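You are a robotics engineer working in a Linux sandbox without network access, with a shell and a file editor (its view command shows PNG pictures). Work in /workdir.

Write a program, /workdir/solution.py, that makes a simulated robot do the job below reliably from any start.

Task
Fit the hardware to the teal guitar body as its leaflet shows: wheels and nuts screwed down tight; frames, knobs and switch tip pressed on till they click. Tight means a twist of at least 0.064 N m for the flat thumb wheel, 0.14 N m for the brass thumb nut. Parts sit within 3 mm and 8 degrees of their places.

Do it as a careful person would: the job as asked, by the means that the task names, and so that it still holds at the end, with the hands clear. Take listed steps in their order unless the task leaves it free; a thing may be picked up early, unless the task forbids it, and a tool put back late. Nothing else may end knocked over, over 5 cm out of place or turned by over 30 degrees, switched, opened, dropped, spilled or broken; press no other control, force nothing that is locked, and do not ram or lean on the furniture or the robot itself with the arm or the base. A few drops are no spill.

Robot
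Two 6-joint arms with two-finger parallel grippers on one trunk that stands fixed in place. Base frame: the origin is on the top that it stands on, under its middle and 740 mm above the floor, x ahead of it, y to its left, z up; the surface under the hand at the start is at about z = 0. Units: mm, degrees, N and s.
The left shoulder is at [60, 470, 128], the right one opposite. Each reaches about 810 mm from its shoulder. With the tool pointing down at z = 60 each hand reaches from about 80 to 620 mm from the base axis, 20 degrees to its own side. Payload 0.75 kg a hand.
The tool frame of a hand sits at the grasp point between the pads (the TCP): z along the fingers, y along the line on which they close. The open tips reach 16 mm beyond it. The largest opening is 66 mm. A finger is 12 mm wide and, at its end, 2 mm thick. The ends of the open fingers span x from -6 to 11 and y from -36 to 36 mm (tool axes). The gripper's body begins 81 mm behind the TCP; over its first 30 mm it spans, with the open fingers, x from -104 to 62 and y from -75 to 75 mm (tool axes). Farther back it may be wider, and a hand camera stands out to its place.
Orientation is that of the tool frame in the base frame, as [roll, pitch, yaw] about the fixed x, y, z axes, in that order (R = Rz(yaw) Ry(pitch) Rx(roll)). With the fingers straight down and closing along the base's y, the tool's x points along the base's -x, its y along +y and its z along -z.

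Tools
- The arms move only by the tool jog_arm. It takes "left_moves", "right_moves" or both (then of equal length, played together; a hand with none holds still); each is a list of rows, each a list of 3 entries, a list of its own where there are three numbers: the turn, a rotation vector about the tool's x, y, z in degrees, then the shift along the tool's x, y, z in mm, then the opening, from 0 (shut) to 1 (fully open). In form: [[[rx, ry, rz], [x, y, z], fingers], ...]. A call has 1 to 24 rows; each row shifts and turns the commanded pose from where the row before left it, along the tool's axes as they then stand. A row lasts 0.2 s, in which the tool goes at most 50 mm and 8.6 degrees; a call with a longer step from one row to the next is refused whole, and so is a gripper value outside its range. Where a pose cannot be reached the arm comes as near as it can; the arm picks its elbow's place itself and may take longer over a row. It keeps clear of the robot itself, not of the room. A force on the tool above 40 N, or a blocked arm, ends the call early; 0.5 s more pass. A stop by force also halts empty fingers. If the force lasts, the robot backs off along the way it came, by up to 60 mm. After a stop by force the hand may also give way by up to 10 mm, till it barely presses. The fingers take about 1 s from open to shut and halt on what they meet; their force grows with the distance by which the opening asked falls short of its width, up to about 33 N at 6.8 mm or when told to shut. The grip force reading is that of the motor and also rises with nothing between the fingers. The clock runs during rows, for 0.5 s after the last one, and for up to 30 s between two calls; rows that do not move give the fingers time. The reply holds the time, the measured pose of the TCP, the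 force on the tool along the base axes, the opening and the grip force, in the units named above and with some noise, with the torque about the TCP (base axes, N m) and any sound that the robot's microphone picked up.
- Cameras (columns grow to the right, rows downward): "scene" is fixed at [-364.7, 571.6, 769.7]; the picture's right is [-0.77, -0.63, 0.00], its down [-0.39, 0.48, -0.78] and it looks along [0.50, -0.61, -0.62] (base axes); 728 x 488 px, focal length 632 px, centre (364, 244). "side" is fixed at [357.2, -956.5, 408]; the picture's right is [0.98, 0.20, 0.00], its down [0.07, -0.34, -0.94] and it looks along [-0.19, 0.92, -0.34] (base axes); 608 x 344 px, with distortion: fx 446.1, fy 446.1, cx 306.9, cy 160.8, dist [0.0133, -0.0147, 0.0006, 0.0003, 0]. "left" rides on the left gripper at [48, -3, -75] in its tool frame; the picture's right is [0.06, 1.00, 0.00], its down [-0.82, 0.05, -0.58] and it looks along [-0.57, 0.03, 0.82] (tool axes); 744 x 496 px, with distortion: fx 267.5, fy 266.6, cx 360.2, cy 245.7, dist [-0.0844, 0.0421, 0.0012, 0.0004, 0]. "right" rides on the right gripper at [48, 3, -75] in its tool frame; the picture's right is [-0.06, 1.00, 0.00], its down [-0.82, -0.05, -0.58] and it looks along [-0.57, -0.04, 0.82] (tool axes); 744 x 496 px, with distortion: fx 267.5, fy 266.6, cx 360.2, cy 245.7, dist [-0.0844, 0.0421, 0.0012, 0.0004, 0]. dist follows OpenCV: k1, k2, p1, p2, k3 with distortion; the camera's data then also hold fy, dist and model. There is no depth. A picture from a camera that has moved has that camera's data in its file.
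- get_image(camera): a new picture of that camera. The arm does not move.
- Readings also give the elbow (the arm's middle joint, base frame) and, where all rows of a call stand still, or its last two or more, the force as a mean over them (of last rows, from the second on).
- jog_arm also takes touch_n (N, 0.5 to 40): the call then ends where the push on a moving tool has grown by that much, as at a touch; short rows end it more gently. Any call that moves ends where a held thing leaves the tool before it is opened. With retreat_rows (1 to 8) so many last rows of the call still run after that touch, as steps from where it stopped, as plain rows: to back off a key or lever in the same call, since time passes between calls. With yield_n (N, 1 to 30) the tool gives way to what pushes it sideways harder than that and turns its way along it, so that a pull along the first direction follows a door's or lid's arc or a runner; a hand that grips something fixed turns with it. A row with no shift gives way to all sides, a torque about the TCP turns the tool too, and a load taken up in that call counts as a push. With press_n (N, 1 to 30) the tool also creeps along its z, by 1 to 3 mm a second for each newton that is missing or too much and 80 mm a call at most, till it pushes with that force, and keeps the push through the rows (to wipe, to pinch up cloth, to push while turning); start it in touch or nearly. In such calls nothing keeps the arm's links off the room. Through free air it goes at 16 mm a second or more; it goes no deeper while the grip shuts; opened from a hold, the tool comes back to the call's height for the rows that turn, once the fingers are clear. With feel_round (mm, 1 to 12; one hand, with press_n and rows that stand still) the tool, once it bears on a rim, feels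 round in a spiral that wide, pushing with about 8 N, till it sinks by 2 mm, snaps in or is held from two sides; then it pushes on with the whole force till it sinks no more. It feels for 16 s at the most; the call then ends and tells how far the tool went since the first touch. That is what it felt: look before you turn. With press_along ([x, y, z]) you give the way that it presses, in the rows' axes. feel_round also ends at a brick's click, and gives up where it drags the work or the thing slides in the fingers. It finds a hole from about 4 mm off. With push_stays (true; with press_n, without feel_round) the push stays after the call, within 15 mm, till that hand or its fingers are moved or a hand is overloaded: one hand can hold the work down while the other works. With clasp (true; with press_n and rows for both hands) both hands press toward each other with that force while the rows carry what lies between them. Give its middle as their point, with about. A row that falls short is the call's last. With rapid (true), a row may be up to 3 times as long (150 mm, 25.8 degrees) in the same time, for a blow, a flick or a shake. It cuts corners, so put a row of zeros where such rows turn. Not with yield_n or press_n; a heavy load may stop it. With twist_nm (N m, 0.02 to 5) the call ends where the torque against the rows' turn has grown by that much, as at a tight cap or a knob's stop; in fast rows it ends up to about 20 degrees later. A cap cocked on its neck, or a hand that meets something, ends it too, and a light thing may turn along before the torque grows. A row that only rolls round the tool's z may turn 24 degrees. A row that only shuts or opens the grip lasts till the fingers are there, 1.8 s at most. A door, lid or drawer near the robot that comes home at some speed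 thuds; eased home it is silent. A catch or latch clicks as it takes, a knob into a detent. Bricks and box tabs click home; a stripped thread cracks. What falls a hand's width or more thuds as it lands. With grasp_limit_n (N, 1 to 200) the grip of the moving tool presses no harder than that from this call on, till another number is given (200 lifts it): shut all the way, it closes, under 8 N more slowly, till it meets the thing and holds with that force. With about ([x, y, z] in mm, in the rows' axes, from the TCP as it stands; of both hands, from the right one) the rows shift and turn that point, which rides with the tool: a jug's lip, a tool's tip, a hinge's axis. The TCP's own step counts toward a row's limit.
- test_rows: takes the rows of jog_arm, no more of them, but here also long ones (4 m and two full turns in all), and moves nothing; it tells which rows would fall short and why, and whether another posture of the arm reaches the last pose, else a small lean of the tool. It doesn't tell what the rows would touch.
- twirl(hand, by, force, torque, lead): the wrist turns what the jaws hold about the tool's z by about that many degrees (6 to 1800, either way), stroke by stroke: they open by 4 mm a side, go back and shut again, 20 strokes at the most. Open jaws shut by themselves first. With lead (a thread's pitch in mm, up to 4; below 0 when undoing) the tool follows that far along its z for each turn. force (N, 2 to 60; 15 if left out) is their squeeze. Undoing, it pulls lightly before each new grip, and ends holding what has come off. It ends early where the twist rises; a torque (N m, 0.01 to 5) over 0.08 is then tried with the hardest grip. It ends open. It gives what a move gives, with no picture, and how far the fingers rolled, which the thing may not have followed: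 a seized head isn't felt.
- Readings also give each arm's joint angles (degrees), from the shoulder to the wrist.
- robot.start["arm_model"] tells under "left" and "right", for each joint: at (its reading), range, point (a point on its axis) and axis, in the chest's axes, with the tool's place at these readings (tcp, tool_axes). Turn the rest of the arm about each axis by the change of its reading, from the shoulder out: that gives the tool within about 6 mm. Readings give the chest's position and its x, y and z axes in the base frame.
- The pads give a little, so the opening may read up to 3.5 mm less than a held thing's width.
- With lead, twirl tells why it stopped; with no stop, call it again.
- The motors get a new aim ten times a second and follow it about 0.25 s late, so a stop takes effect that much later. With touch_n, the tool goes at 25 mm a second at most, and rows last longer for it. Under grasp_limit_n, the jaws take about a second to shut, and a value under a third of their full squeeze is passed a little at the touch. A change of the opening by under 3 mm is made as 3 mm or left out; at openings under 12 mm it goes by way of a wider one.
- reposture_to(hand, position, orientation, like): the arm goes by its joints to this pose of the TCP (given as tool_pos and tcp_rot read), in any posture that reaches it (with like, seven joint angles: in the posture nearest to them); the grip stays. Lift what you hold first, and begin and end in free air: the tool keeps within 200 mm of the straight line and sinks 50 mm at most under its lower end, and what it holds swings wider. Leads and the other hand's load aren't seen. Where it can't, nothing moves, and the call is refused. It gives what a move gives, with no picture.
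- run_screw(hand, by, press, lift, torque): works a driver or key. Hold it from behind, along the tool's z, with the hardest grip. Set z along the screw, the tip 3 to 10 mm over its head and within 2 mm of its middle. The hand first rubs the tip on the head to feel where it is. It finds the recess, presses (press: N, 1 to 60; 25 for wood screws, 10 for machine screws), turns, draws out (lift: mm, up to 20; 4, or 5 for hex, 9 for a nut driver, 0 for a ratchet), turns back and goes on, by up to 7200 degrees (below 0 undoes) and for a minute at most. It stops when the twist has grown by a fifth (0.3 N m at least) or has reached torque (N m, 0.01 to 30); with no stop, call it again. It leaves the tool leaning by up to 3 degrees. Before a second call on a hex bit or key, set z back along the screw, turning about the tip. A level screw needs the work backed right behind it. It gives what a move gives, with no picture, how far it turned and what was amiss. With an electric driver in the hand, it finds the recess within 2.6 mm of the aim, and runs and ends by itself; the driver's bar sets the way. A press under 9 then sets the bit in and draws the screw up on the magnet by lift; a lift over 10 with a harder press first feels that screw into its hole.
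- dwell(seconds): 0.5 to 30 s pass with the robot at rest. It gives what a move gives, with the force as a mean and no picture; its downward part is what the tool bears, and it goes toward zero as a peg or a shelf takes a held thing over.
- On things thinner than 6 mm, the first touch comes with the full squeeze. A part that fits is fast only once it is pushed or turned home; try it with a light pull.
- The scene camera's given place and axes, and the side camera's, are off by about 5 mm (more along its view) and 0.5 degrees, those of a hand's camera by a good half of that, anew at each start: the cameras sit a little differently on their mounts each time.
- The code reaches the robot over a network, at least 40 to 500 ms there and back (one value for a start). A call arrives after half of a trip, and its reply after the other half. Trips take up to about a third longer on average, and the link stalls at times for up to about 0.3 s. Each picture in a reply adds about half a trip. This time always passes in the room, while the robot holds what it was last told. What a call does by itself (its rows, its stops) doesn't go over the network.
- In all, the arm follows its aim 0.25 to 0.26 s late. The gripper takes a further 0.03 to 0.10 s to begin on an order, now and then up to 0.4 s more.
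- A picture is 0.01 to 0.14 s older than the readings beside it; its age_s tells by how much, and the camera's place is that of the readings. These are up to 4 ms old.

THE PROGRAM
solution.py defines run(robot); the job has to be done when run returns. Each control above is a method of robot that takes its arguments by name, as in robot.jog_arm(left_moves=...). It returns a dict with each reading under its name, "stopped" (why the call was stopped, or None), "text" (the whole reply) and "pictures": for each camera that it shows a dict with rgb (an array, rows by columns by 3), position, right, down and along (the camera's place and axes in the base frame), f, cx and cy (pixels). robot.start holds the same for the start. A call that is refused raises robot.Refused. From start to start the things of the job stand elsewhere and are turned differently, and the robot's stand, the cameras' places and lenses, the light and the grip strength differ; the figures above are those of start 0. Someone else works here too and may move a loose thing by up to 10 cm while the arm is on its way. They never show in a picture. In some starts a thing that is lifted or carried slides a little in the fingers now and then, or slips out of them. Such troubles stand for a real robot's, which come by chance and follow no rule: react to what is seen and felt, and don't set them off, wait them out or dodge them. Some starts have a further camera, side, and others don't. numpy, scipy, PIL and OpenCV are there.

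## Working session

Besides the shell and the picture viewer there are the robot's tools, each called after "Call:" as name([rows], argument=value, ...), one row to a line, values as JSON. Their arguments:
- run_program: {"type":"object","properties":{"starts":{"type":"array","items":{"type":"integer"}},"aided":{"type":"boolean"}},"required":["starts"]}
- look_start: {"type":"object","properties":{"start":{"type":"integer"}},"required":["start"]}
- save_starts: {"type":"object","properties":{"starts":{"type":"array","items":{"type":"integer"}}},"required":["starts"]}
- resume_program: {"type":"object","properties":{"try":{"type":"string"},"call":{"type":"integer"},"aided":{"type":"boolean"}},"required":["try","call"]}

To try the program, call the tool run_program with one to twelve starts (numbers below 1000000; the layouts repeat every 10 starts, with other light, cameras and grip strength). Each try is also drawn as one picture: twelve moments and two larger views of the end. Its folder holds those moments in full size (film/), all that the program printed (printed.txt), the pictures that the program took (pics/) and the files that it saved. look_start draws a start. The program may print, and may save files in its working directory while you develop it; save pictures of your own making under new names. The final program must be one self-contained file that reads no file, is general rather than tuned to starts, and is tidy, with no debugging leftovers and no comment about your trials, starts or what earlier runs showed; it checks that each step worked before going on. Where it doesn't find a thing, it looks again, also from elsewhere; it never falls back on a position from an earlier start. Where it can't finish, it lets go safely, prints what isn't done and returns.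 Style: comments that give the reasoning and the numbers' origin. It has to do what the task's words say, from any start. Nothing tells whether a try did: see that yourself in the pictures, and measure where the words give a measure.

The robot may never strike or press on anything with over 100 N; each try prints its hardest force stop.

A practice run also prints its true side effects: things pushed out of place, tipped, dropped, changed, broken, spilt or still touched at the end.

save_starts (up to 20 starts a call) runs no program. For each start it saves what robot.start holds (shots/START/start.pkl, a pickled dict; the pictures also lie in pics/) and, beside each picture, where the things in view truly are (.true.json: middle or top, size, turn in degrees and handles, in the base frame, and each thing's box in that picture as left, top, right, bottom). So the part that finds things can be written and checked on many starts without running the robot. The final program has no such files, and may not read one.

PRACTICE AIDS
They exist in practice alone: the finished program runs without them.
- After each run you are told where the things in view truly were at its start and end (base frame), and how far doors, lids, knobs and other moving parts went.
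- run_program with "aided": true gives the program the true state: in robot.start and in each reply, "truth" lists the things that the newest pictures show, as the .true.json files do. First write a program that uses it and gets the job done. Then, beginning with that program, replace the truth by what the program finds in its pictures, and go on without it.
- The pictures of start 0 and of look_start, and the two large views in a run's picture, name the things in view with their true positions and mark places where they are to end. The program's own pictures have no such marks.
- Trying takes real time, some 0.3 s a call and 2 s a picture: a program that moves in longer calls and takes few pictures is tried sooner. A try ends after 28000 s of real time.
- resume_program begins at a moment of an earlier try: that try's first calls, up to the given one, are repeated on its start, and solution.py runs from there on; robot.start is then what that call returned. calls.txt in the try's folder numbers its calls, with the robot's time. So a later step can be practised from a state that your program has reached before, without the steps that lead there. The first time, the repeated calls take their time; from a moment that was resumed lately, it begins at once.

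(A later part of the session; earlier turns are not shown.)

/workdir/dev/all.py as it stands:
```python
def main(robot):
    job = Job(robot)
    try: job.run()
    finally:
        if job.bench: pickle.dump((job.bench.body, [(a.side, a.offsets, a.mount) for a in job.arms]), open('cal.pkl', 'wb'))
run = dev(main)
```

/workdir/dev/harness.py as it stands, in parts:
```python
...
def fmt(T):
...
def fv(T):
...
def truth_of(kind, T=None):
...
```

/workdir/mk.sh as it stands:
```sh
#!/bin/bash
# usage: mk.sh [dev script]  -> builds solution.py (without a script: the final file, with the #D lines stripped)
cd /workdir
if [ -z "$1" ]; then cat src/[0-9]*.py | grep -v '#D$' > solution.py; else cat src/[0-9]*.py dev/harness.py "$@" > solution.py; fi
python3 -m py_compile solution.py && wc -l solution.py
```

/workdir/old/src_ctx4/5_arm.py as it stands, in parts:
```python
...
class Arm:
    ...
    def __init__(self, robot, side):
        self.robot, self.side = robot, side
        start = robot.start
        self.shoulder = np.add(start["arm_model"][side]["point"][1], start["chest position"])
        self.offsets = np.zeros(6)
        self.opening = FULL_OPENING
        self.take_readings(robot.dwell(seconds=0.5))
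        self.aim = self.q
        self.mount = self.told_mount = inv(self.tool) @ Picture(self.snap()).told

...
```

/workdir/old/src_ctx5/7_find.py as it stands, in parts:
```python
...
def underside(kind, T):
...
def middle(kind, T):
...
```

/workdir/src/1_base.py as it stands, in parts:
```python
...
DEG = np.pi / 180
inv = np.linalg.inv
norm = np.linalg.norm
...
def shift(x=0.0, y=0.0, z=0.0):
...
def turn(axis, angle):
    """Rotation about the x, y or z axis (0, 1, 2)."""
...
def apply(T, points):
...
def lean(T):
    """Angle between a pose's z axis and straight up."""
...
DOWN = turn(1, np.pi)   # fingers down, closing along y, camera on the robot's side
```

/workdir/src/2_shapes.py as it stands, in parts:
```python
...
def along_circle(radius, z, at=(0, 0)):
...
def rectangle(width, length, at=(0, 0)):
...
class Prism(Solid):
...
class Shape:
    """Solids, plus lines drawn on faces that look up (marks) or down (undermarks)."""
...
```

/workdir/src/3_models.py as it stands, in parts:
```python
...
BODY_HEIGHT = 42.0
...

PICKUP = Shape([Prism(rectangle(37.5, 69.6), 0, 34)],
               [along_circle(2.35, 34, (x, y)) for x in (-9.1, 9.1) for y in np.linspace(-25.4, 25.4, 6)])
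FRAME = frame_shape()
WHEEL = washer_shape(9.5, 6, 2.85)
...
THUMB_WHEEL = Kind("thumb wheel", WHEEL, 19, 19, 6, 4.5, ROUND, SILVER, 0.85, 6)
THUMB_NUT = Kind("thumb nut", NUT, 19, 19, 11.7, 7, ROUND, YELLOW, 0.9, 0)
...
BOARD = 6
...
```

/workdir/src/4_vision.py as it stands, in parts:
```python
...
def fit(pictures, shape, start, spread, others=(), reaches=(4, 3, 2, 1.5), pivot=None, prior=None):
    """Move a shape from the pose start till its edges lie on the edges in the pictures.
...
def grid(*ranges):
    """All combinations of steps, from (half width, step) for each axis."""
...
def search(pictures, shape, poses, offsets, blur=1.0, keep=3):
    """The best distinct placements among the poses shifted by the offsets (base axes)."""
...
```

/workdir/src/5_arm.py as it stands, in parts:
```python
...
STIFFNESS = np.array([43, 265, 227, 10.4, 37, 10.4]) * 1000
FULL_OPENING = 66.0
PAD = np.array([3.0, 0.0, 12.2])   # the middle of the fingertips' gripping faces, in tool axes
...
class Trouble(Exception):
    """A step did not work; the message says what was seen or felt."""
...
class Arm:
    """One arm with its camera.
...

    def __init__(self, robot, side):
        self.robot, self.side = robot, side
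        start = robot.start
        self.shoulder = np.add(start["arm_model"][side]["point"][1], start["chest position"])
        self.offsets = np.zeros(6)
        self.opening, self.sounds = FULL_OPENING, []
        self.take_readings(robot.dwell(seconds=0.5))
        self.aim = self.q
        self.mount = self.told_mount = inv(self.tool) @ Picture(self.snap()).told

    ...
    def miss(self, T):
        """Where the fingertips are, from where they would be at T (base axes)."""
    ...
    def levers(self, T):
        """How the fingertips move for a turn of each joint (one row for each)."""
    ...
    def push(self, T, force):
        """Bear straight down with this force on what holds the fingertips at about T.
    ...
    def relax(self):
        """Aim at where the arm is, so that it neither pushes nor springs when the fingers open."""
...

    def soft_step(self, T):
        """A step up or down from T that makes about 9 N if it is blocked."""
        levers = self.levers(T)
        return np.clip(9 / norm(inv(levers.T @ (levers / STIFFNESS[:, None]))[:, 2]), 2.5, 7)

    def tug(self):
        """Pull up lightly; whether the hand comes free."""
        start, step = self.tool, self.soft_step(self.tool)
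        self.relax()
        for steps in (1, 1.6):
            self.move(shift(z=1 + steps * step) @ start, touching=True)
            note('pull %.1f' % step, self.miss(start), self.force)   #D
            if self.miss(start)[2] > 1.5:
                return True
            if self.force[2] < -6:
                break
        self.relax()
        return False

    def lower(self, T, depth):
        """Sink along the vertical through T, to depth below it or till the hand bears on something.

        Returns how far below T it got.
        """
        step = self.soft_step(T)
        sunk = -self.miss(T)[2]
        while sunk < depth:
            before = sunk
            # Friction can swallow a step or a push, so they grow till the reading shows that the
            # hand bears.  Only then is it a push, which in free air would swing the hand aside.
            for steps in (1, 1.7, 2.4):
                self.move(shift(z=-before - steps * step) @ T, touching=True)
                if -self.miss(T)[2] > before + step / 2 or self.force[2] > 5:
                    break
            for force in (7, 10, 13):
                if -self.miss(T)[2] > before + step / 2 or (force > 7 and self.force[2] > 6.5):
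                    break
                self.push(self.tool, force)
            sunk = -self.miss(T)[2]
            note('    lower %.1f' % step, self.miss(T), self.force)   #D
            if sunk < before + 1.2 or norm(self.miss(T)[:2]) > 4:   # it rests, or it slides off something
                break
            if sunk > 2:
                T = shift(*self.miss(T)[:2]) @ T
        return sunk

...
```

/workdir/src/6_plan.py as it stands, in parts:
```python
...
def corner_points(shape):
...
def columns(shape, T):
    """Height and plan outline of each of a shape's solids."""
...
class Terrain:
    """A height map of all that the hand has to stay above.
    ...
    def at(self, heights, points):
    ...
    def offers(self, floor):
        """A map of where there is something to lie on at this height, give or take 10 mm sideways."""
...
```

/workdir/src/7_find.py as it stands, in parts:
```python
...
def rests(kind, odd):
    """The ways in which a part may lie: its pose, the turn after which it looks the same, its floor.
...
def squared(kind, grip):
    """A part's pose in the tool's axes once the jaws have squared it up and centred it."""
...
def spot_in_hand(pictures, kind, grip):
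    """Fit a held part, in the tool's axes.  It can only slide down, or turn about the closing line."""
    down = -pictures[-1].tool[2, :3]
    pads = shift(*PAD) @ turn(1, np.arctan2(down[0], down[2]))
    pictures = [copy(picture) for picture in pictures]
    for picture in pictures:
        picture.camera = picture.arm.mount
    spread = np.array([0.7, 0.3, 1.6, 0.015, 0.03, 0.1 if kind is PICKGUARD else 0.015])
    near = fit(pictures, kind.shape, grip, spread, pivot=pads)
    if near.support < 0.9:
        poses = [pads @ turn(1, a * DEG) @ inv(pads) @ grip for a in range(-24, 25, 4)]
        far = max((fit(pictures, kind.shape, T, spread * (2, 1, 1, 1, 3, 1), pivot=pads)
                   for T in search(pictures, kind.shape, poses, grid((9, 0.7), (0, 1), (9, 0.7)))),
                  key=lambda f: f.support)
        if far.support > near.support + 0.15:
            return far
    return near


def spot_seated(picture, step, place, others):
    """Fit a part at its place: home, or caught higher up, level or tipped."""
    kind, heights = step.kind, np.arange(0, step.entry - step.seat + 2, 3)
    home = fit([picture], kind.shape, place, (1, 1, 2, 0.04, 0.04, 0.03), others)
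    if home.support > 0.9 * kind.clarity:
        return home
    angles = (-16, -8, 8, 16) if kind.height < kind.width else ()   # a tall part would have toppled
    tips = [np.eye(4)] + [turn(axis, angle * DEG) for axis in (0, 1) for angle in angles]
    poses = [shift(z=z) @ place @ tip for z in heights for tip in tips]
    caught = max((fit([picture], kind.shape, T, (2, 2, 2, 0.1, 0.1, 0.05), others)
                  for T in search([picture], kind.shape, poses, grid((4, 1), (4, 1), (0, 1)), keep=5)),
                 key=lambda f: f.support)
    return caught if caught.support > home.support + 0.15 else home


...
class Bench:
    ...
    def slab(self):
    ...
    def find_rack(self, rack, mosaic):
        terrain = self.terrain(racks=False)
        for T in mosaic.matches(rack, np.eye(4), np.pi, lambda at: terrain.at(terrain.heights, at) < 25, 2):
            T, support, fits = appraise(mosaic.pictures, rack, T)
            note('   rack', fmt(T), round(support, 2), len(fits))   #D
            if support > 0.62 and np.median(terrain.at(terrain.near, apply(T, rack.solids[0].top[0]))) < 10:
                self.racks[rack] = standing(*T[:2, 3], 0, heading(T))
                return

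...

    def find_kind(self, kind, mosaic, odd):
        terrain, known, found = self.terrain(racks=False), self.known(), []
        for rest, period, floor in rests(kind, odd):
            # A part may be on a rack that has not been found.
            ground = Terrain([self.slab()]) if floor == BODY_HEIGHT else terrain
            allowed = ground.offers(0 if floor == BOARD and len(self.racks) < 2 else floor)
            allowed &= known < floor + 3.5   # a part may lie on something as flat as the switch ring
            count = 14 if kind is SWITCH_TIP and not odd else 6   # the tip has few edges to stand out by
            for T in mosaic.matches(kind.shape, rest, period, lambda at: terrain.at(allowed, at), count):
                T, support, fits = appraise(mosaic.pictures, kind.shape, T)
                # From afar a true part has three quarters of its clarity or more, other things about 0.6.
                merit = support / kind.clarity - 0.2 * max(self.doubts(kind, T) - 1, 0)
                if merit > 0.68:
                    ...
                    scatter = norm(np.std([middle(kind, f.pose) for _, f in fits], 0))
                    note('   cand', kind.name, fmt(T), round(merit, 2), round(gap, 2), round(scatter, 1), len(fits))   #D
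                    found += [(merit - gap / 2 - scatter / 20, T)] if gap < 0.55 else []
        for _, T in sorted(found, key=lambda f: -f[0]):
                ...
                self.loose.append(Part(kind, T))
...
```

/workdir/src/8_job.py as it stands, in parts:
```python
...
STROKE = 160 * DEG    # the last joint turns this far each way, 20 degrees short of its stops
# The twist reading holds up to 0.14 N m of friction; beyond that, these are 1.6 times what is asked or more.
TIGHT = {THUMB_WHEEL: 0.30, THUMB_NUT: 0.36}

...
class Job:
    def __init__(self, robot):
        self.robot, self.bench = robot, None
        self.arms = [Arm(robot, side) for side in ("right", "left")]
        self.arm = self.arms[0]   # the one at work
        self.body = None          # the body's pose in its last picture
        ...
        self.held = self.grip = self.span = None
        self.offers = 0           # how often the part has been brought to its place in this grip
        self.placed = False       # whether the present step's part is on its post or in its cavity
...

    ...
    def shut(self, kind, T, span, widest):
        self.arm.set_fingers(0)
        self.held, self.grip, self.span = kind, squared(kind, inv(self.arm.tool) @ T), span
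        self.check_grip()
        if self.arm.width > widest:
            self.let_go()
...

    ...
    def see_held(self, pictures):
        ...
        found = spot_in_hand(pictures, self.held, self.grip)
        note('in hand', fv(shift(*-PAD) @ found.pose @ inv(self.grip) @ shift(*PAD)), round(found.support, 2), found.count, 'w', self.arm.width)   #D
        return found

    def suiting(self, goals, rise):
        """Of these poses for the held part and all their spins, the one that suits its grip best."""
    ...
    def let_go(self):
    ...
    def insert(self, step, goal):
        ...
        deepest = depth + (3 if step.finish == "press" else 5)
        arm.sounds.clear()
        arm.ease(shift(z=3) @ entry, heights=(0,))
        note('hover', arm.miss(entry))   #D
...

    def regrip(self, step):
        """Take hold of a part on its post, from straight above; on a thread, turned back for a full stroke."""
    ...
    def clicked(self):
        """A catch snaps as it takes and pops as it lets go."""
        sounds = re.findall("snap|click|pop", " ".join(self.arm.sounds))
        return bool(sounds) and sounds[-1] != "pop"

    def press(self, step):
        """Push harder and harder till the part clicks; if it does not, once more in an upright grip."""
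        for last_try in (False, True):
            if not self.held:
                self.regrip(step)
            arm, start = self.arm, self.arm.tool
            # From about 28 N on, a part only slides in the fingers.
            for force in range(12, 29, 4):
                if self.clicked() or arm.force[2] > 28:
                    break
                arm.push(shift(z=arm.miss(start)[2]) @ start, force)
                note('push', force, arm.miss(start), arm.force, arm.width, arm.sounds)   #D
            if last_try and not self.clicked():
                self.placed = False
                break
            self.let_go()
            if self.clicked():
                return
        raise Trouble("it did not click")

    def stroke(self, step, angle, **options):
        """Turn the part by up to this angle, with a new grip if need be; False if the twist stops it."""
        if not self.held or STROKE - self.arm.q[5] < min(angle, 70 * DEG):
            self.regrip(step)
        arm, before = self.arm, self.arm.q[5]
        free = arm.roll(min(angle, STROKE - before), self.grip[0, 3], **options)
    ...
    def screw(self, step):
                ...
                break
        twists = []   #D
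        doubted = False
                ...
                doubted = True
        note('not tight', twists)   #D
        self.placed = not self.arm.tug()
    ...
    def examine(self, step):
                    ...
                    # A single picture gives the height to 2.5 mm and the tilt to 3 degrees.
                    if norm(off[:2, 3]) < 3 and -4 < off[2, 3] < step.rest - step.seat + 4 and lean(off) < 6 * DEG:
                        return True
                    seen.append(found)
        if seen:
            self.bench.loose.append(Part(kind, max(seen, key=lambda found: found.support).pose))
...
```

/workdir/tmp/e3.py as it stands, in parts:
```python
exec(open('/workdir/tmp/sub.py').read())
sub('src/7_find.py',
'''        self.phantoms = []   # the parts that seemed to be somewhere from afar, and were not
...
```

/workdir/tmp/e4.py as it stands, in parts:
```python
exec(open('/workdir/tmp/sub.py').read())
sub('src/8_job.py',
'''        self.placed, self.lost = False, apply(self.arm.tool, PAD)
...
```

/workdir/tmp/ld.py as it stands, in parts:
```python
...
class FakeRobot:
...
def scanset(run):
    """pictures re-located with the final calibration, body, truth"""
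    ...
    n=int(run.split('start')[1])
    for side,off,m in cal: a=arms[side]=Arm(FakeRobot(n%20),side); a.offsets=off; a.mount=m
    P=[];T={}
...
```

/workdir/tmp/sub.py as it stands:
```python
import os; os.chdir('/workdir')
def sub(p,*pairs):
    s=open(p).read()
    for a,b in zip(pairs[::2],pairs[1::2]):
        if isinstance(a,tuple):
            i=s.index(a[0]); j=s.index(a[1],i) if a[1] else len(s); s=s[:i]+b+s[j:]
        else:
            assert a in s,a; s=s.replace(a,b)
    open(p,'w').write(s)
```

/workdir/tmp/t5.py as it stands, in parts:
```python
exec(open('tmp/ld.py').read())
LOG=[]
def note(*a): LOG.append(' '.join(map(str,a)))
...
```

```bash
cd /workdir && cp -r src old/src_ctx9 && cat > tmp/e1.py <<'E'
exec(open('/workdir/tmp/sub.py').read())
sub('src/3_models.py',
'''PICKUP = Shape([Prism(rectangle(37.5, 69.6), 0, 34)],
               [along_circle(2.35, 34, (x, y)) for x in (-9.1, 9.1) for y in np.linspace(-25.4, 25.4, 6)])
''','''POLES = Shape([Prism(rectangle(37.5, 69.6), 0, 34, "")],
              [along_circle(2.35, 34, (x, y)) for x in (-9, 9) for y in np.linspace(-25.4, 25.4, 6)])
PICKUP = Shape([Prism(rectangle(37.5, 69.6), 0, 34)], POLES.marks)
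''')
sub('src/5_arm.py',
'''    def __init__(self, robot, side):
        self.robot, self.side = robot, side
''','''    def __init__(self, robot, side, sounds):
        self.robot, self.side = robot, side
        self.sounds = sounds   # what the microphone has picked up, whichever arm moved
''',
'self.opening, self.sounds = FULL_OPENING, []','self.opening = FULL_OPENING',
('    def soft_step(self, T):','    def lower(self'),
'''    def tug(self):
        """Pull up too lightly to shift the guitar; whether the hand comes free."""
        start = self.tool
        for force in (4, 7):
            self.push(start, -force)
            note('pull', force, self.miss(start), self.force)   #D
            if self.miss(start)[2] > 1.5:
                return True
            if self.force[2] < -6:
                break
        self.relax()
        return False

''',
'''        step = self.soft_step(T)
        sunk = -self.miss(T)[2]
''','''        levers = self.levers(T)
        stiffness = inv(levers.T @ (levers / STIFFNESS[:, None]))
        step = np.clip(9 / norm(stiffness[:, 2]), 2.5, 7)   # makes about 9 N if it is blocked
        sunk = -self.miss(T)[2]
''')
sub('src/7_find.py',
('    near = fit(pictures, kind.shape, grip, spread, pivot=pads)','def spot_seated'),
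'''    best = fit(pictures, kind.shape, grip, spread, pivot=pads)
    if best.support < 0.9:
        poses = [pads @ turn(1, a * DEG) @ inv(pads) @ grip for a in range(-24, 25, 4)]
        far = max((fit(pictures, kind.shape, T, spread * (2, 1, 1, 1, 3, 1), pivot=pads)
                   for T in search(pictures, kind.shape, poses, grid((9, 0.7), (0, 1), (9, 0.7)))),
                  key=lambda f: f.support)
        if far.support > best.support + max(0.08, 0.4 * (1 - best.support)):
            best = far
    if kind.shape is PICKUP:
        # Glare shifts the rounded edges of a cover by up to 2 mm; the poles in its top are sharp.
        return best._replace(pose=fit(pictures, POLES, best.pose, spread, (), (3, 2, 1.5), pads).pose)
    return best


''',
('    def find_kind(self, kind, mosaic, odd):','            count = 14'),
'''    def find_kind(self, kind, mosaic, odd):
        terrain, known, found = self.terrain(racks=False), self.known(), []
        bare = Terrain([self.slab()] + [columns(rack, T)[0] for rack, T in self.racks.items()])
        for rest, period, floor in rests(kind, odd):
            allowed = (bare if floor in (BOARD, BODY_HEIGHT) else terrain).offers(floor)
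            grounds = [floor]   # what may be under its middle
            if floor == BOARD and (len(self.racks) < 2 or underside(kind, rest) < 1):
                grounds.append(0)   # it is on a rack that has not been found, or half on one
            if floor == BOARD and len(self.racks) < 2:
                allowed |= terrain.offers(0)
            allowed &= known < floor + 3.5   # a part may lie on something as flat as the switch ring
''',
'''                    note('   cand', kind.name, fmt(T), round(merit, 2), round(gap, 2), round(scatter, 1), len(fits))   #D
''','''                    # At a rack's edge both heights fit, and the rack's outline has to decide.
                    merit -= 0.15 * (floor <= BOARD and bare.at(bare.heights, middle(kind, T)) not in grounds)
                    note('   cand', kind.name, fmt(T), round(merit, 2), round(gap, 2), round(scatter, 1), len(fits))   #D
''')
sub('src/8_job.py',
'''        self.arms = [Arm(robot, side) for side in ("right", "left")]
''','''        self.sounds = []
        self.arms = [Arm(robot, side, self.sounds) for side in ("right", "left")]
''',
'''        self.offers = 0           #''','''        self.taken_at = None      # where that part was when the jaws shut on it
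        self.offers = 0           #''',
'''        self.held, self.grip, self.span = kind, squared(kind, inv(self.arm.tool) @ T), span
''','''        self.held, self.grip, self.span = kind, squared(kind, inv(self.arm.tool) @ T), span
        self.taken_at = self.arm.tool @ self.grip
''',
'''        note('in hand', fv(shift(*-PAD) @ found.pose @ inv(self.grip) @ shift(*PAD)), round(found.support, 2), found.count, 'w', self.arm.width)   #D
''','''        note('in hand', fv(shift(*-PAD) @ found.pose @ inv(self.grip) @ shift(*PAD)), round(found.support, 2), found.count, 'w', self.arm.width)   #D
        if norm(middle(self.held, found.pose) - middle(self.held, self.grip)) > 2:   # it has slid
            self.grip = found.pose
''',
'        arm.sounds.clear()\n','        self.sounds.clear()\n',
'" ".join(self.arm.sounds)','" ".join(self.sounds)',
('    def press(self, step):','    def stroke(self'),
'''    def press(self, step):
        """Push harder and harder till the part clicks; if it does not, again in an upright grip."""
        for last_try in (False, False, True):
            if not self.held:
                self.regrip(step)
            arm, start = self.arm, self.arm.tool
            # From about 28 N on, a part only slides in the fingers; in a slanting grip it twists from 16 N on.
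            for force in range(12, 29 if lean(start @ DOWN) < 25 * DEG else 13, 4):
                if self.clicked() or arm.force[2] > 28:
                    break
                arm.push(shift(z=arm.miss(start)[2]) @ start, force)
                note('push', force, arm.miss(start), arm.force, arm.width, self.sounds)   #D
            if last_try and not self.clicked():
                self.placed = False
                break
            self.let_go()
            if self.clicked():
                return
        raise Trouble("it did not click")

''',
'''        if not self.held or STROKE - self.arm.q[5] < min(angle, 70 * DEG):
            self.regrip(step)
''','''        # Fingers that slip walk off the part; those that hold stay within 4 mm.
        if (not self.held or STROKE - self.arm.q[5] < min(angle, 70 * DEG)
                or norm((self.arm.tool @ self.grip - self.taken_at)[:2, 3]) > 4.5):
            self.regrip(step)
''',
('        twists = []   #D','        note(\'not tight\''),
'''        twists, doubted = [0, 0], False
        for _ in range(150):
            self.stroke(step, 3 * DEG)
            twists.append(self.arm.twist)
            # A single reading is noisy by 0.05 N m.
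            if max(twists[-1] - 0.05, np.mean(twists[-3:])) > TIGHT[step.kind]:
                note('tight %.0f' % (self.thread / DEG), np.array(twists[-12:]), self.arm.width, 'x %.1f' % self.grip[0, 3], truth_of(step.kind, self.arm.tool))   #D
                self.let_go()
                # Long before the seat, the twist may come from a finger that has caught on something.
                if self.thread < 200 * DEG or doubted:
                    return
                twists, doubted = [0, 0], True
''',
"note('not tight', twists)","note('not tight', np.array(twists))",
'''# The twist reading holds up to 0.14 N m of friction; beyond that, these are 1.6 times what is asked or more.
TIGHT = {THUMB_WHEEL: 0.30, THUMB_NUT: 0.36}''',
'''# The twist reading holds 0.09 to 0.14 N m of friction; beyond that, these leave more than is asked.
TIGHT = {THUMB_WHEEL: 0.25, THUMB_NUT: 0.31}''',
'''lean(off) < 6 * DEG:
                        return True
''','''lean(off) < 6 * DEG:
                        self.lost = None
                        return True
''')
sub('tmp/ld.py','Arm(FakeRobot(n%20),side)','Arm(FakeRobot(n%20),side,[])')
E
python3 tmp/e1.py && ./mk.sh dev/all.py && cat tmp/t5.py; grep -n "push\|pull\|heard" runs/024_start60/notes.txt | head -70
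```

```text
2356 solution.py
exec(open('tmp/ld.py').read())
LOG=[]
def note(*a): LOG.append(' '.join(map(str,a)))
def one(run):
    cv2.setNumThreads(1); LOG.clear()
    P,B,T,arms=scanset(run); t=time.time(); b=Bench(list(arms.values()),B)
    b.find_card([p for p in P if p.tag=='card']); P=[p for p in P if p.tag=='scan']
    b.find_parts(P); s=f'{run} {time.time()-t:.0f}s card {fmt(b.card)} missing {[k.name for k in KINDS if b.missing(k)]}'
    for p in b.loose:
        tt=min(T,key=lambda t:norm(np.array(t['centre'][:2])-p.pose[:2,3])); d=p.pose[:3,3]-(*tt['centre'][:2],tt['foot_top_z'][0])
        if p.kind is SWITCH_TIP: s+=f'\n    tip {fmt(p.pose)} '+' '.join(l[-15:-2]+';' for l in LOG if 'tip' in l); tip=p
        elif not all(w in tt['name'] for w in p.kind.name.split()) or norm(d[:2])>12 or abs(d[2])>3.5: s+=f'\n    ?? {p.kind.name} {tt["name"]} {d}'
    s+=' racks '+' '.join(fmt(T) for T in b.racks.values())+' '.join(l[-7:] for l in LOG if 'rack' in l)
    pickle.dump((b.card,[(p.kind.name,p.pose) for p in b.loose],list(b.racks.values())),open(f'tmp/bench_{run}.pkl','wb')); open(f'tmp/cand_{run}.txt','w').write('\n'.join(LOG))
    im=np.zeros((260,260,3),np.uint8)
    if not b.missing(SWITCH_TIP):
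        p=appraise(P,TIP,tip.pose)[2][0][0]; s+=' rss %d'%(__import__('resource').getrusage(0).ru_maxrss/1024); u,v=p.pixels(tip.pose[None,:3,3])[0].astype(int); big=np.pad(overlay(p,[(TIP,tip.pose)],'',3),((130,130),(130,130),(0,0))); im=big[3*v:3*v+260,3*u:3*u+260]
    return s,im
if __name__=='__main__':
    from multiprocessing import Pool
    R=Pool(2).map(one,SCANS); print('\n'.join(r[0] for r in R)); mont([r[1] for r in R],5)
100:[218] push 12 [-0.33  0.64  0.12] [ 1.41 -3.41 14.8 ] 46.0 []
101:[219] push 16 [-0.35  0.76  0.03] [ 0.16 -1.27 17.71] 46.0 []
102:[220]   <  heard: snap
103:[220] push 20 [-0.13  0.24 -0.89] [ 1.05 -2.87 19.47] 46.0 ['snap']
125:[252] push 12 [-0.29  0.09 -0.7 ] [ 6.13 -5.82 13.68] 46.0 []
126:[253]   <  heard: snap
127:[253] push 16 [-0.34  0.04 -1.24] [ 8.88 -9.81 17.01] 46.0 ['snap']
146:[284] pull 7.0 [-2.32 -3.8   0.19] [ -1.8  -2.3 -14.6]
177:[360] pull 7.0 [-0.93 -1.1   0.39] [ -0.5   0.6 -13.7]
270:[539] pull 6.4 [-2.25 -2.15  0.49] [ -0.2  -0.4 -17.1]
313:[652] pull 7.0 [-5.24 -3.38  0.58] [ -4.8  -5.3 -16.9]
409:[858] push 12 [-0.54 -0.76 -0.55] [ 3.8   8.84 14.24] 11.0 []
410:[859] push 16 [-0.23 -1.82 -1.76] [ 2.1   8.   17.09] 11.0 []
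419:[875]   <  heard: snap
420:[875] push 12 [-0.26 -0.01 -5.71] [ 4.97 -5.02  9.19] 10.8 ['snap']
439:[904] push 12 [-0.   -0.02 -0.09] [ 0.42  0.97 10.3 ] 23.9 []
440:[905] push 16 [-0.01 -0.04 -0.17] [ 0.58  1.51 14.53] 23.9 []
441:[906]   <  heard: snap
442:[906] push 20 [ 0.46  0.29 -1.28] [ 1.97  3.96 18.39] 23.9 ['snap']
458:[929]   <  heard: snap
479:[960]   <  heard: snap
480:[960] push 12 [ 0.44 -0.25 -1.17] [-1.41 -4.1  14.36] 23.9 ['snap']
498:[987] push 12 [ 0.1  0.  -0.2] [ 1.08  1.08 13.93] 23.5 []
499:[988]   <  heard: snap
500:[988] push 16 [ 0.59 -0.32 -1.18] [ 0.67  0.47 16.58] 23.5 ['snap']
```

```bash
cd /workdir && python3 tmp/t5.py 2>&1 | cut -c1-260
```

```text
017_start0 47s card (523.2 42.8 0.0|0.0 0.0 1.9) missing []
    tip (208.6 -313.7 6.2|90.0 0.0 -121.0) 0.85 0.16 0.4; 0.71 0.11 1.0; racks (378.1 -363.1 0.0|0.0 0.0 86.0) (431.6 298.7 0.0|0.0 0.0 89.4) 0.87 4  0.88 4 rss 204
018_start11 46s card (536.0 7.1 0.0|0.0 0.0 -0.6) missing []
    tip (585.8 -305.5 6.2|90.0 -0.0 -177.6) 0.97 0.28 0.5;  0.8 0.04 0.8; racks (384.6 -369.2 0.0|0.0 0.0 89.1) (450.3 309.1 0.0|0.0 0.0 90.8) 0.86 4  0.96 4 rss 238
018_start2 47s card (515.6 -26.5 0.0|0.0 0.0 0.8) missing []
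    tip (231.4 -273.3 6.3|90.0 0.0 60.4) 0.79 0.29 0.9; 0.77 0.15 1.3; racks (390.1 -366.0 0.0|0.0 0.0 90.1) (493.1 316.5 0.0|0.0 0.0 92.7) 0.85 4  0.88 4 rss 204
018_start13 47s card (508.5 -62.3 0.0|0.0 0.0 0.6) missing []
    tip (318.7 -393.6 6.2|90.0 0.0 -165.0) 0.82 0.09 0.6; 0.78 0.05 0.4; racks (379.6 -369.2 0.0|0.0 0.0 90.1) (440.8 290.1 0.0|0.0 0.0 87.3) 0.92 4  0.71 4 rss 239
018_start4 46s card (517.5 -16.6 0.0|0.0 0.0 2.1) missing []
    tip (362.0 -411.9 12.2|90.0 0.0 -33.9) 0.88 0.25 0.7; racks (405.4 -392.7 0.0|0.0 0.0 88.8) (509.5 325.7 0.0|0.0 0.0 64.3)) 0.9 4 ) 0.8 4 rss 241
018_start15 55s card (525.7 57.7 0.0|0.0 0.0 -0.4) missing []
    tip (81.8 -293.7 6.2|90.0 0.0 -57.9) 0.88 0.01 0.3; 0.72 0.01 0.9; 0.78 1.55 4.2;
    ?? thumb nut brass thumb nut [-0.99 -5.68  6.95] racks (386.4 -369.0 0.0|0.0 0.0 89.2) (437.7 288.7 0.0|0.0 0.0 91.7) 0.88 4 ) 0.9 4 rss 244
018_start6 47s card (520.7 -35.8 0.0|0.0 0.0 -1.0) missing []
    tip (196.2 -290.1 6.2|90.0 -0.0 -103.0) 0.73 0.14 0.9; 0.78 0.71 2.5;  0.7 0.86 0.8; racks (390.6 -411.1 0.0|0.0 0.0 97.4) (399.5 288.4 0.0|0.0 0.0 64.0) 0.88 3  0.92 4 rss 238
018_start17 47s card (527.2 -32.0 0.0|0.0 0.0 -1.8) missing []
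    tip (156.1 -248.5 6.2|90.0 -0.0 -123.2) 0.88 0.06 1.2; 0.71 0.04 1.3; racks (419.8 -382.3 0.0|0.0 0.0 100.3) (454.2 332.7 0.0|0.0 0.0 84.8)) 0.9 4  0.83 4 rss 244
018_start8 46s card (516.0 -25.4 0.0|0.0 0.0 -0.5) missing []
    tip (512.3 -281.8 6.3|90.0 -0.0 -150.4) 0.74 0.08 1.5; 0.75 0.23 0.9; 0.73 0.81 1.6; racks (353.8 -376.8 0.0|0.0 0.0 93.0) (488.5 321.5 0.0|0.0 0.0 116.7) 0.88 4  0.92 4 rss 244
018_start19 46s card (524.8 -28.1 0.0|0.0 0.0 2.2) missing []
    tip (97.8 -368.7 6.2|90.0 0.0 91.3)  0.83 0.3 0.6; 0.68 1.77 1.9; 0.71 0.75 1.9; racks (345.8 -394.5 0.0|0.0 0.0 86.4) (526.0 312.7 0.0|0.0 0.0 69.1) 0.93 4  0.88 4 rss 244
```

```bash
cd /workdir && grep -n "tip\|rack\|TROUBLE" runs/024_start64/notes.txt | cut -c1-170 | head -60
```

```text
4:[131]    rack (406.5 -392.3 0.3|0.6 0.6 88.7) 0.9 4
5:[131]    rack (509.7 325.0 0.7|-0.2 -0.4 64.2) 0.85 4
36:[131]    cand switch tip (177.2 278.0 12.3|89.9 0.0 160.5) 0.69 0.04 1.0 4
37:[131]    cand switch tip (364.4 -413.0 12.2|90.0 -0.0 -45.5) 0.72 0.35 2.0 3
55:[156] TROUBLE it did not go onto its place
373:[762] ===== 12 switch tip  
374:[763] plan switch tip left 9.3 (177.2 278.0 12.3|89.9 0.0 160.5) tool (182.4 292.6 24.0|0.0 -34.9 -109.5) fit 
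376:[780]    rack (132.5 109.5 0.0|0.0 0.0 88.0) 0.0 0
377:[780]    rack (132.5 120.0 0.0|0.0 0.0 90.0) 0.0 0
378:[780]    rack (280.3 158.2 0.2|0.1 0.1 175.7) 0.25 1
379:[780]    rack (277.5 215.7 -0.1|0.2 0.1 -0.5) 0.38 3
380:[780] seek switch tip [] 
381:[795]    rack (423.7 275.8 -0.1|1.0 -1.0 87.0) 0.63 2
382:[795]    rack (8.7 394.3 -0.2|-0.8 -0.3 1.4) 0.38 1
383:[795]    rack (209.0 92.3 0.0|0.0 0.0 83.9) 0.0 0
384:[795]    cand switch tip (361.1 188.2 6.3|90.0 -0.0 179.2) 0.76 0.79 3.4 3
385:[795]    cand switch tip (442.5 253.5 12.3|90.0 0.0 150.9) 0.76 0.73 3.2 3
386:[795]    cand switch tip (450.7 251.3 5.7|70.0 -0.0 154.5) 0.7 0.75 2.1 3
387:[795]    cand switch tip (445.5 251.1 11.5|109.9 -0.0 149.2) 0.76 0.72 3.2 3
388:[795] seek switch tip [] 
389:[892]    rack (404.2 -393.8 -0.2|0.7 0.5 90.4) 0.87 3
390:[892]    rack (509.7 325.1 0.2|-0.5 0.4 63.4) 0.97 4
391:[892]    cand switch tip (361.1 -417.5 6.3|90.0 -0.0 -46.0) 0.75 0.22 5.7 4
392:[892]    cand switch tip (362.0 -415.9 12.2|90.0 -0.0 -33.2) 0.75 0.14 1.1 4
393:[892] seek switch tip ['(362.0 -415.9 12.2|90.0 -0.0 -33.2)'] 
394:[893] plan switch tip right 9.3 (362.0 -415.9 12.2|90.0 -0.0 -33.2) tool (352.0 -431.3 25.0|-0.0 -50.0 56.8) fit 
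396:[911]    rack (405.5 -394.8 -0.1|0.8 -0.7 90.5) 0.84 4
397:[911]    rack (447.4 -335.5 -0.1|0.2 0.2 0.6) 0.41 2
398:[911]    rack (325.8 -341.7 -0.2|0.3 0.0 91.1) 0.27 2
399:[911]    cand switch tip (362.8 -416.1 6.3|89.9 0.0 -35.9) 0.92 0.03 1.5 4
400:[911]    cand switch tip (349.0 -431.3 6.3|90.0 0.0 133.8) 0.78 0.05 1.7 4
401:[911]    cand switch tip (362.2 -415.8 12.2|90.0 0.0 -34.9) 0.82 0.03 0.3 4
402:[911]    cand switch tip (348.7 -431.2 12.3|90.0 0.0 134.2) 0.69 0.03 0.9 4
403:[911] seek switch tip ['(362.8 -416.1 6.3|89.9 0.0 -35.9)'] 
404:[911] TROUBLE it lies where no hand can take it
405:[913] ===== 12 switch tip  
406:[928]    rack (405.4 -394.8 -0.2|0.9 -0.7 90.5) 0.83 4
407:[928]    rack (447.6 -335.4 -0.2|0.1 0.1 0.6) 0.4 2
408:[928]    rack (326.1 -341.9 -0.2|0.3 -0.1 90.8) 0.32 2
409:[928]    cand switch tip (364.7 -417.4 6.3|90.0 -0.0 -46.2) 0.94 0.02 1.3 4
410:[928]    cand switch tip (348.9 -431.4 6.3|90.0 0.0 133.3) 0.74 0.05 1.6 4
411:[928]    cand switch tip (364.1 -417.4 12.2|90.0 -0.0 -46.1) 0.88 0.01 0.4 4
412:[928]    cand switch tip (348.5 -430.9 12.3|89.9 0.0 133.7) 0.73 0.02 0.6 4
413:[928] seek switch tip ['(364.7 -417.4 6.3|90.0 -0.0 -46.2)'] 
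414:[928] TROUBLE it lies where no hand can take it
415:[930] ===== 12 switch tip  
416:[945]    rack (405.5 -394.8 -0.1|0.8 -0.7 90.5) 0.83 4
417:[945]    rack (367.6 -249.5 0.0|0.0 0.0 157.6) 0.0 0
418:[945]    rack (326.5 -342.0 -0.2|0.2 -0.1 90.6) 0.34 2
419:[945]    cand switch tip (364.8 -417.5 6.3|90.0 -0.0 -46.1) 0.94 0.03 1.4 4
420:[945]    cand switch tip (349.0 -431.3 6.3|90.0 0.0 133.4) 0.78 0.06 1.7 4
421:[945]    cand switch tip (364.1 -417.4 12.2|90.0 -0.0 -45.9) 0.89 0.02 0.5 4
422:[945]    cand switch tip (348.6 -431.0 12.3|90.0 0.0 134.1) 0.73 0.04 0.6 4
423:[945] seek switch tip ['(364.8 -417.5 6.3|90.0 -0.0 -46.1)'] 
424:[945] TROUBLE it lies where no hand can take it
```

```bash
cd /workdir && grep "nut\|rack" tmp/cand_018_start15.txt; sed -n 395p runs/024_start64/notes.txt; sed -n 375p runs/024_start64/notes.txt; python3 - <<'E'
exec(open('/workdir/tmp/ld.py').read())
P,B,T,arms=scanset('018_start15')
for t in T:
    if 'nut' in t['name'] or 'rack' in t['name']: print(t['name'],t['centre'],t['foot_top_z'],t.get('size'),t['yaw'])
E
python3 tmp/show.py 024_start64 763-766 893-897
```

```text
   rack (386.4 -369.0 0.7|0.8 0.3 89.2) 0.88 4
   rack (437.7 288.7 0.1|-0.5 0.1 91.7) 0.9 4
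   cand thumb nut (523.2 -184.4 0.0|0.1 0.0 0.0) 0.93 0.2 1.3 4
   cand thumb nut (332.0 -446.7 5.0|32.0 0.1 -104.8) 0.79 0.2 0.6 3
[896] spot (2.18 0.45 -0.12|-0.06 -8.38 0.00) z 6.4 0.65 45 
[765] spot (11.41 -5.98 24.79|0.01 -99.85 -0.14) z 0.0 0.29 54 
brass thumb nut [333.0, -441.0, 10.0] [-2.0, 22.0] [19.0, 19.0, 12.0] 66.0
brass thumb nut [523.0, -179.0, 6.0] [0.0, 12.0] [19.0, 19.0, 12.0] -91.0
```

View /workdir/tmp/a.png

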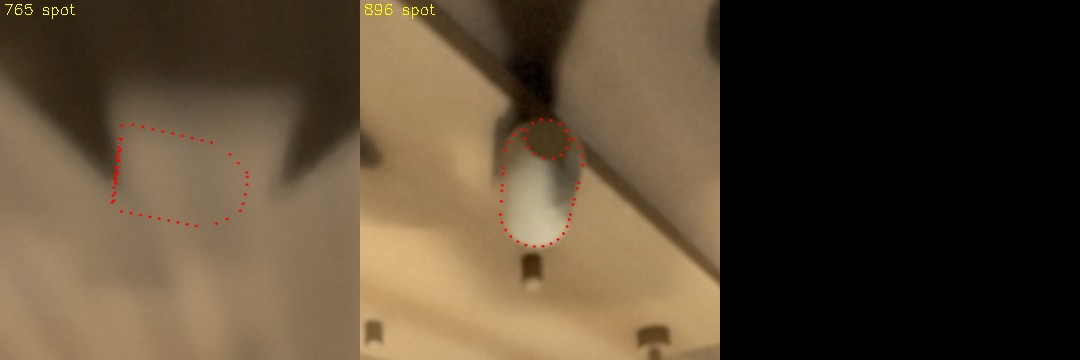

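```bash
cd /workdir && cat > tmp/e2.py <<'E'
exec(open('/workdir/tmp/sub.py').read())
sub('src/7_find.py',
'''                    merit -= 0.15 * (floor <= BOARD and bare.at(bare.heights, middle(kind, T)) not in grounds)
''','''                    under = bare.at(bare.heights, apply(T, corner_points(kind.shape)))
                    merit -= 0.15 * (floor <= BOARD and BOARD * (np.mean(under > 0) > 0.3) not in grounds)
''',
"grounds = [floor]   # what may be under its middle","grounds = [floor]   # what may be under it",
'''            if support > 0.62 and np.median(terrain.at(terrain.near, apply(T, rack.solids[0].top[0]))) < 10:
''','''            clear = np.median(terrain.at(terrain.near, apply(T, rack.solids[0].top[0]))) < 10
            if clear and support > (0.75 if rack in self.racks else 0.62):
''')
E
python3 tmp/e2.py && ./mk.sh dev/all.py
```

```text
2358 solution.py
```

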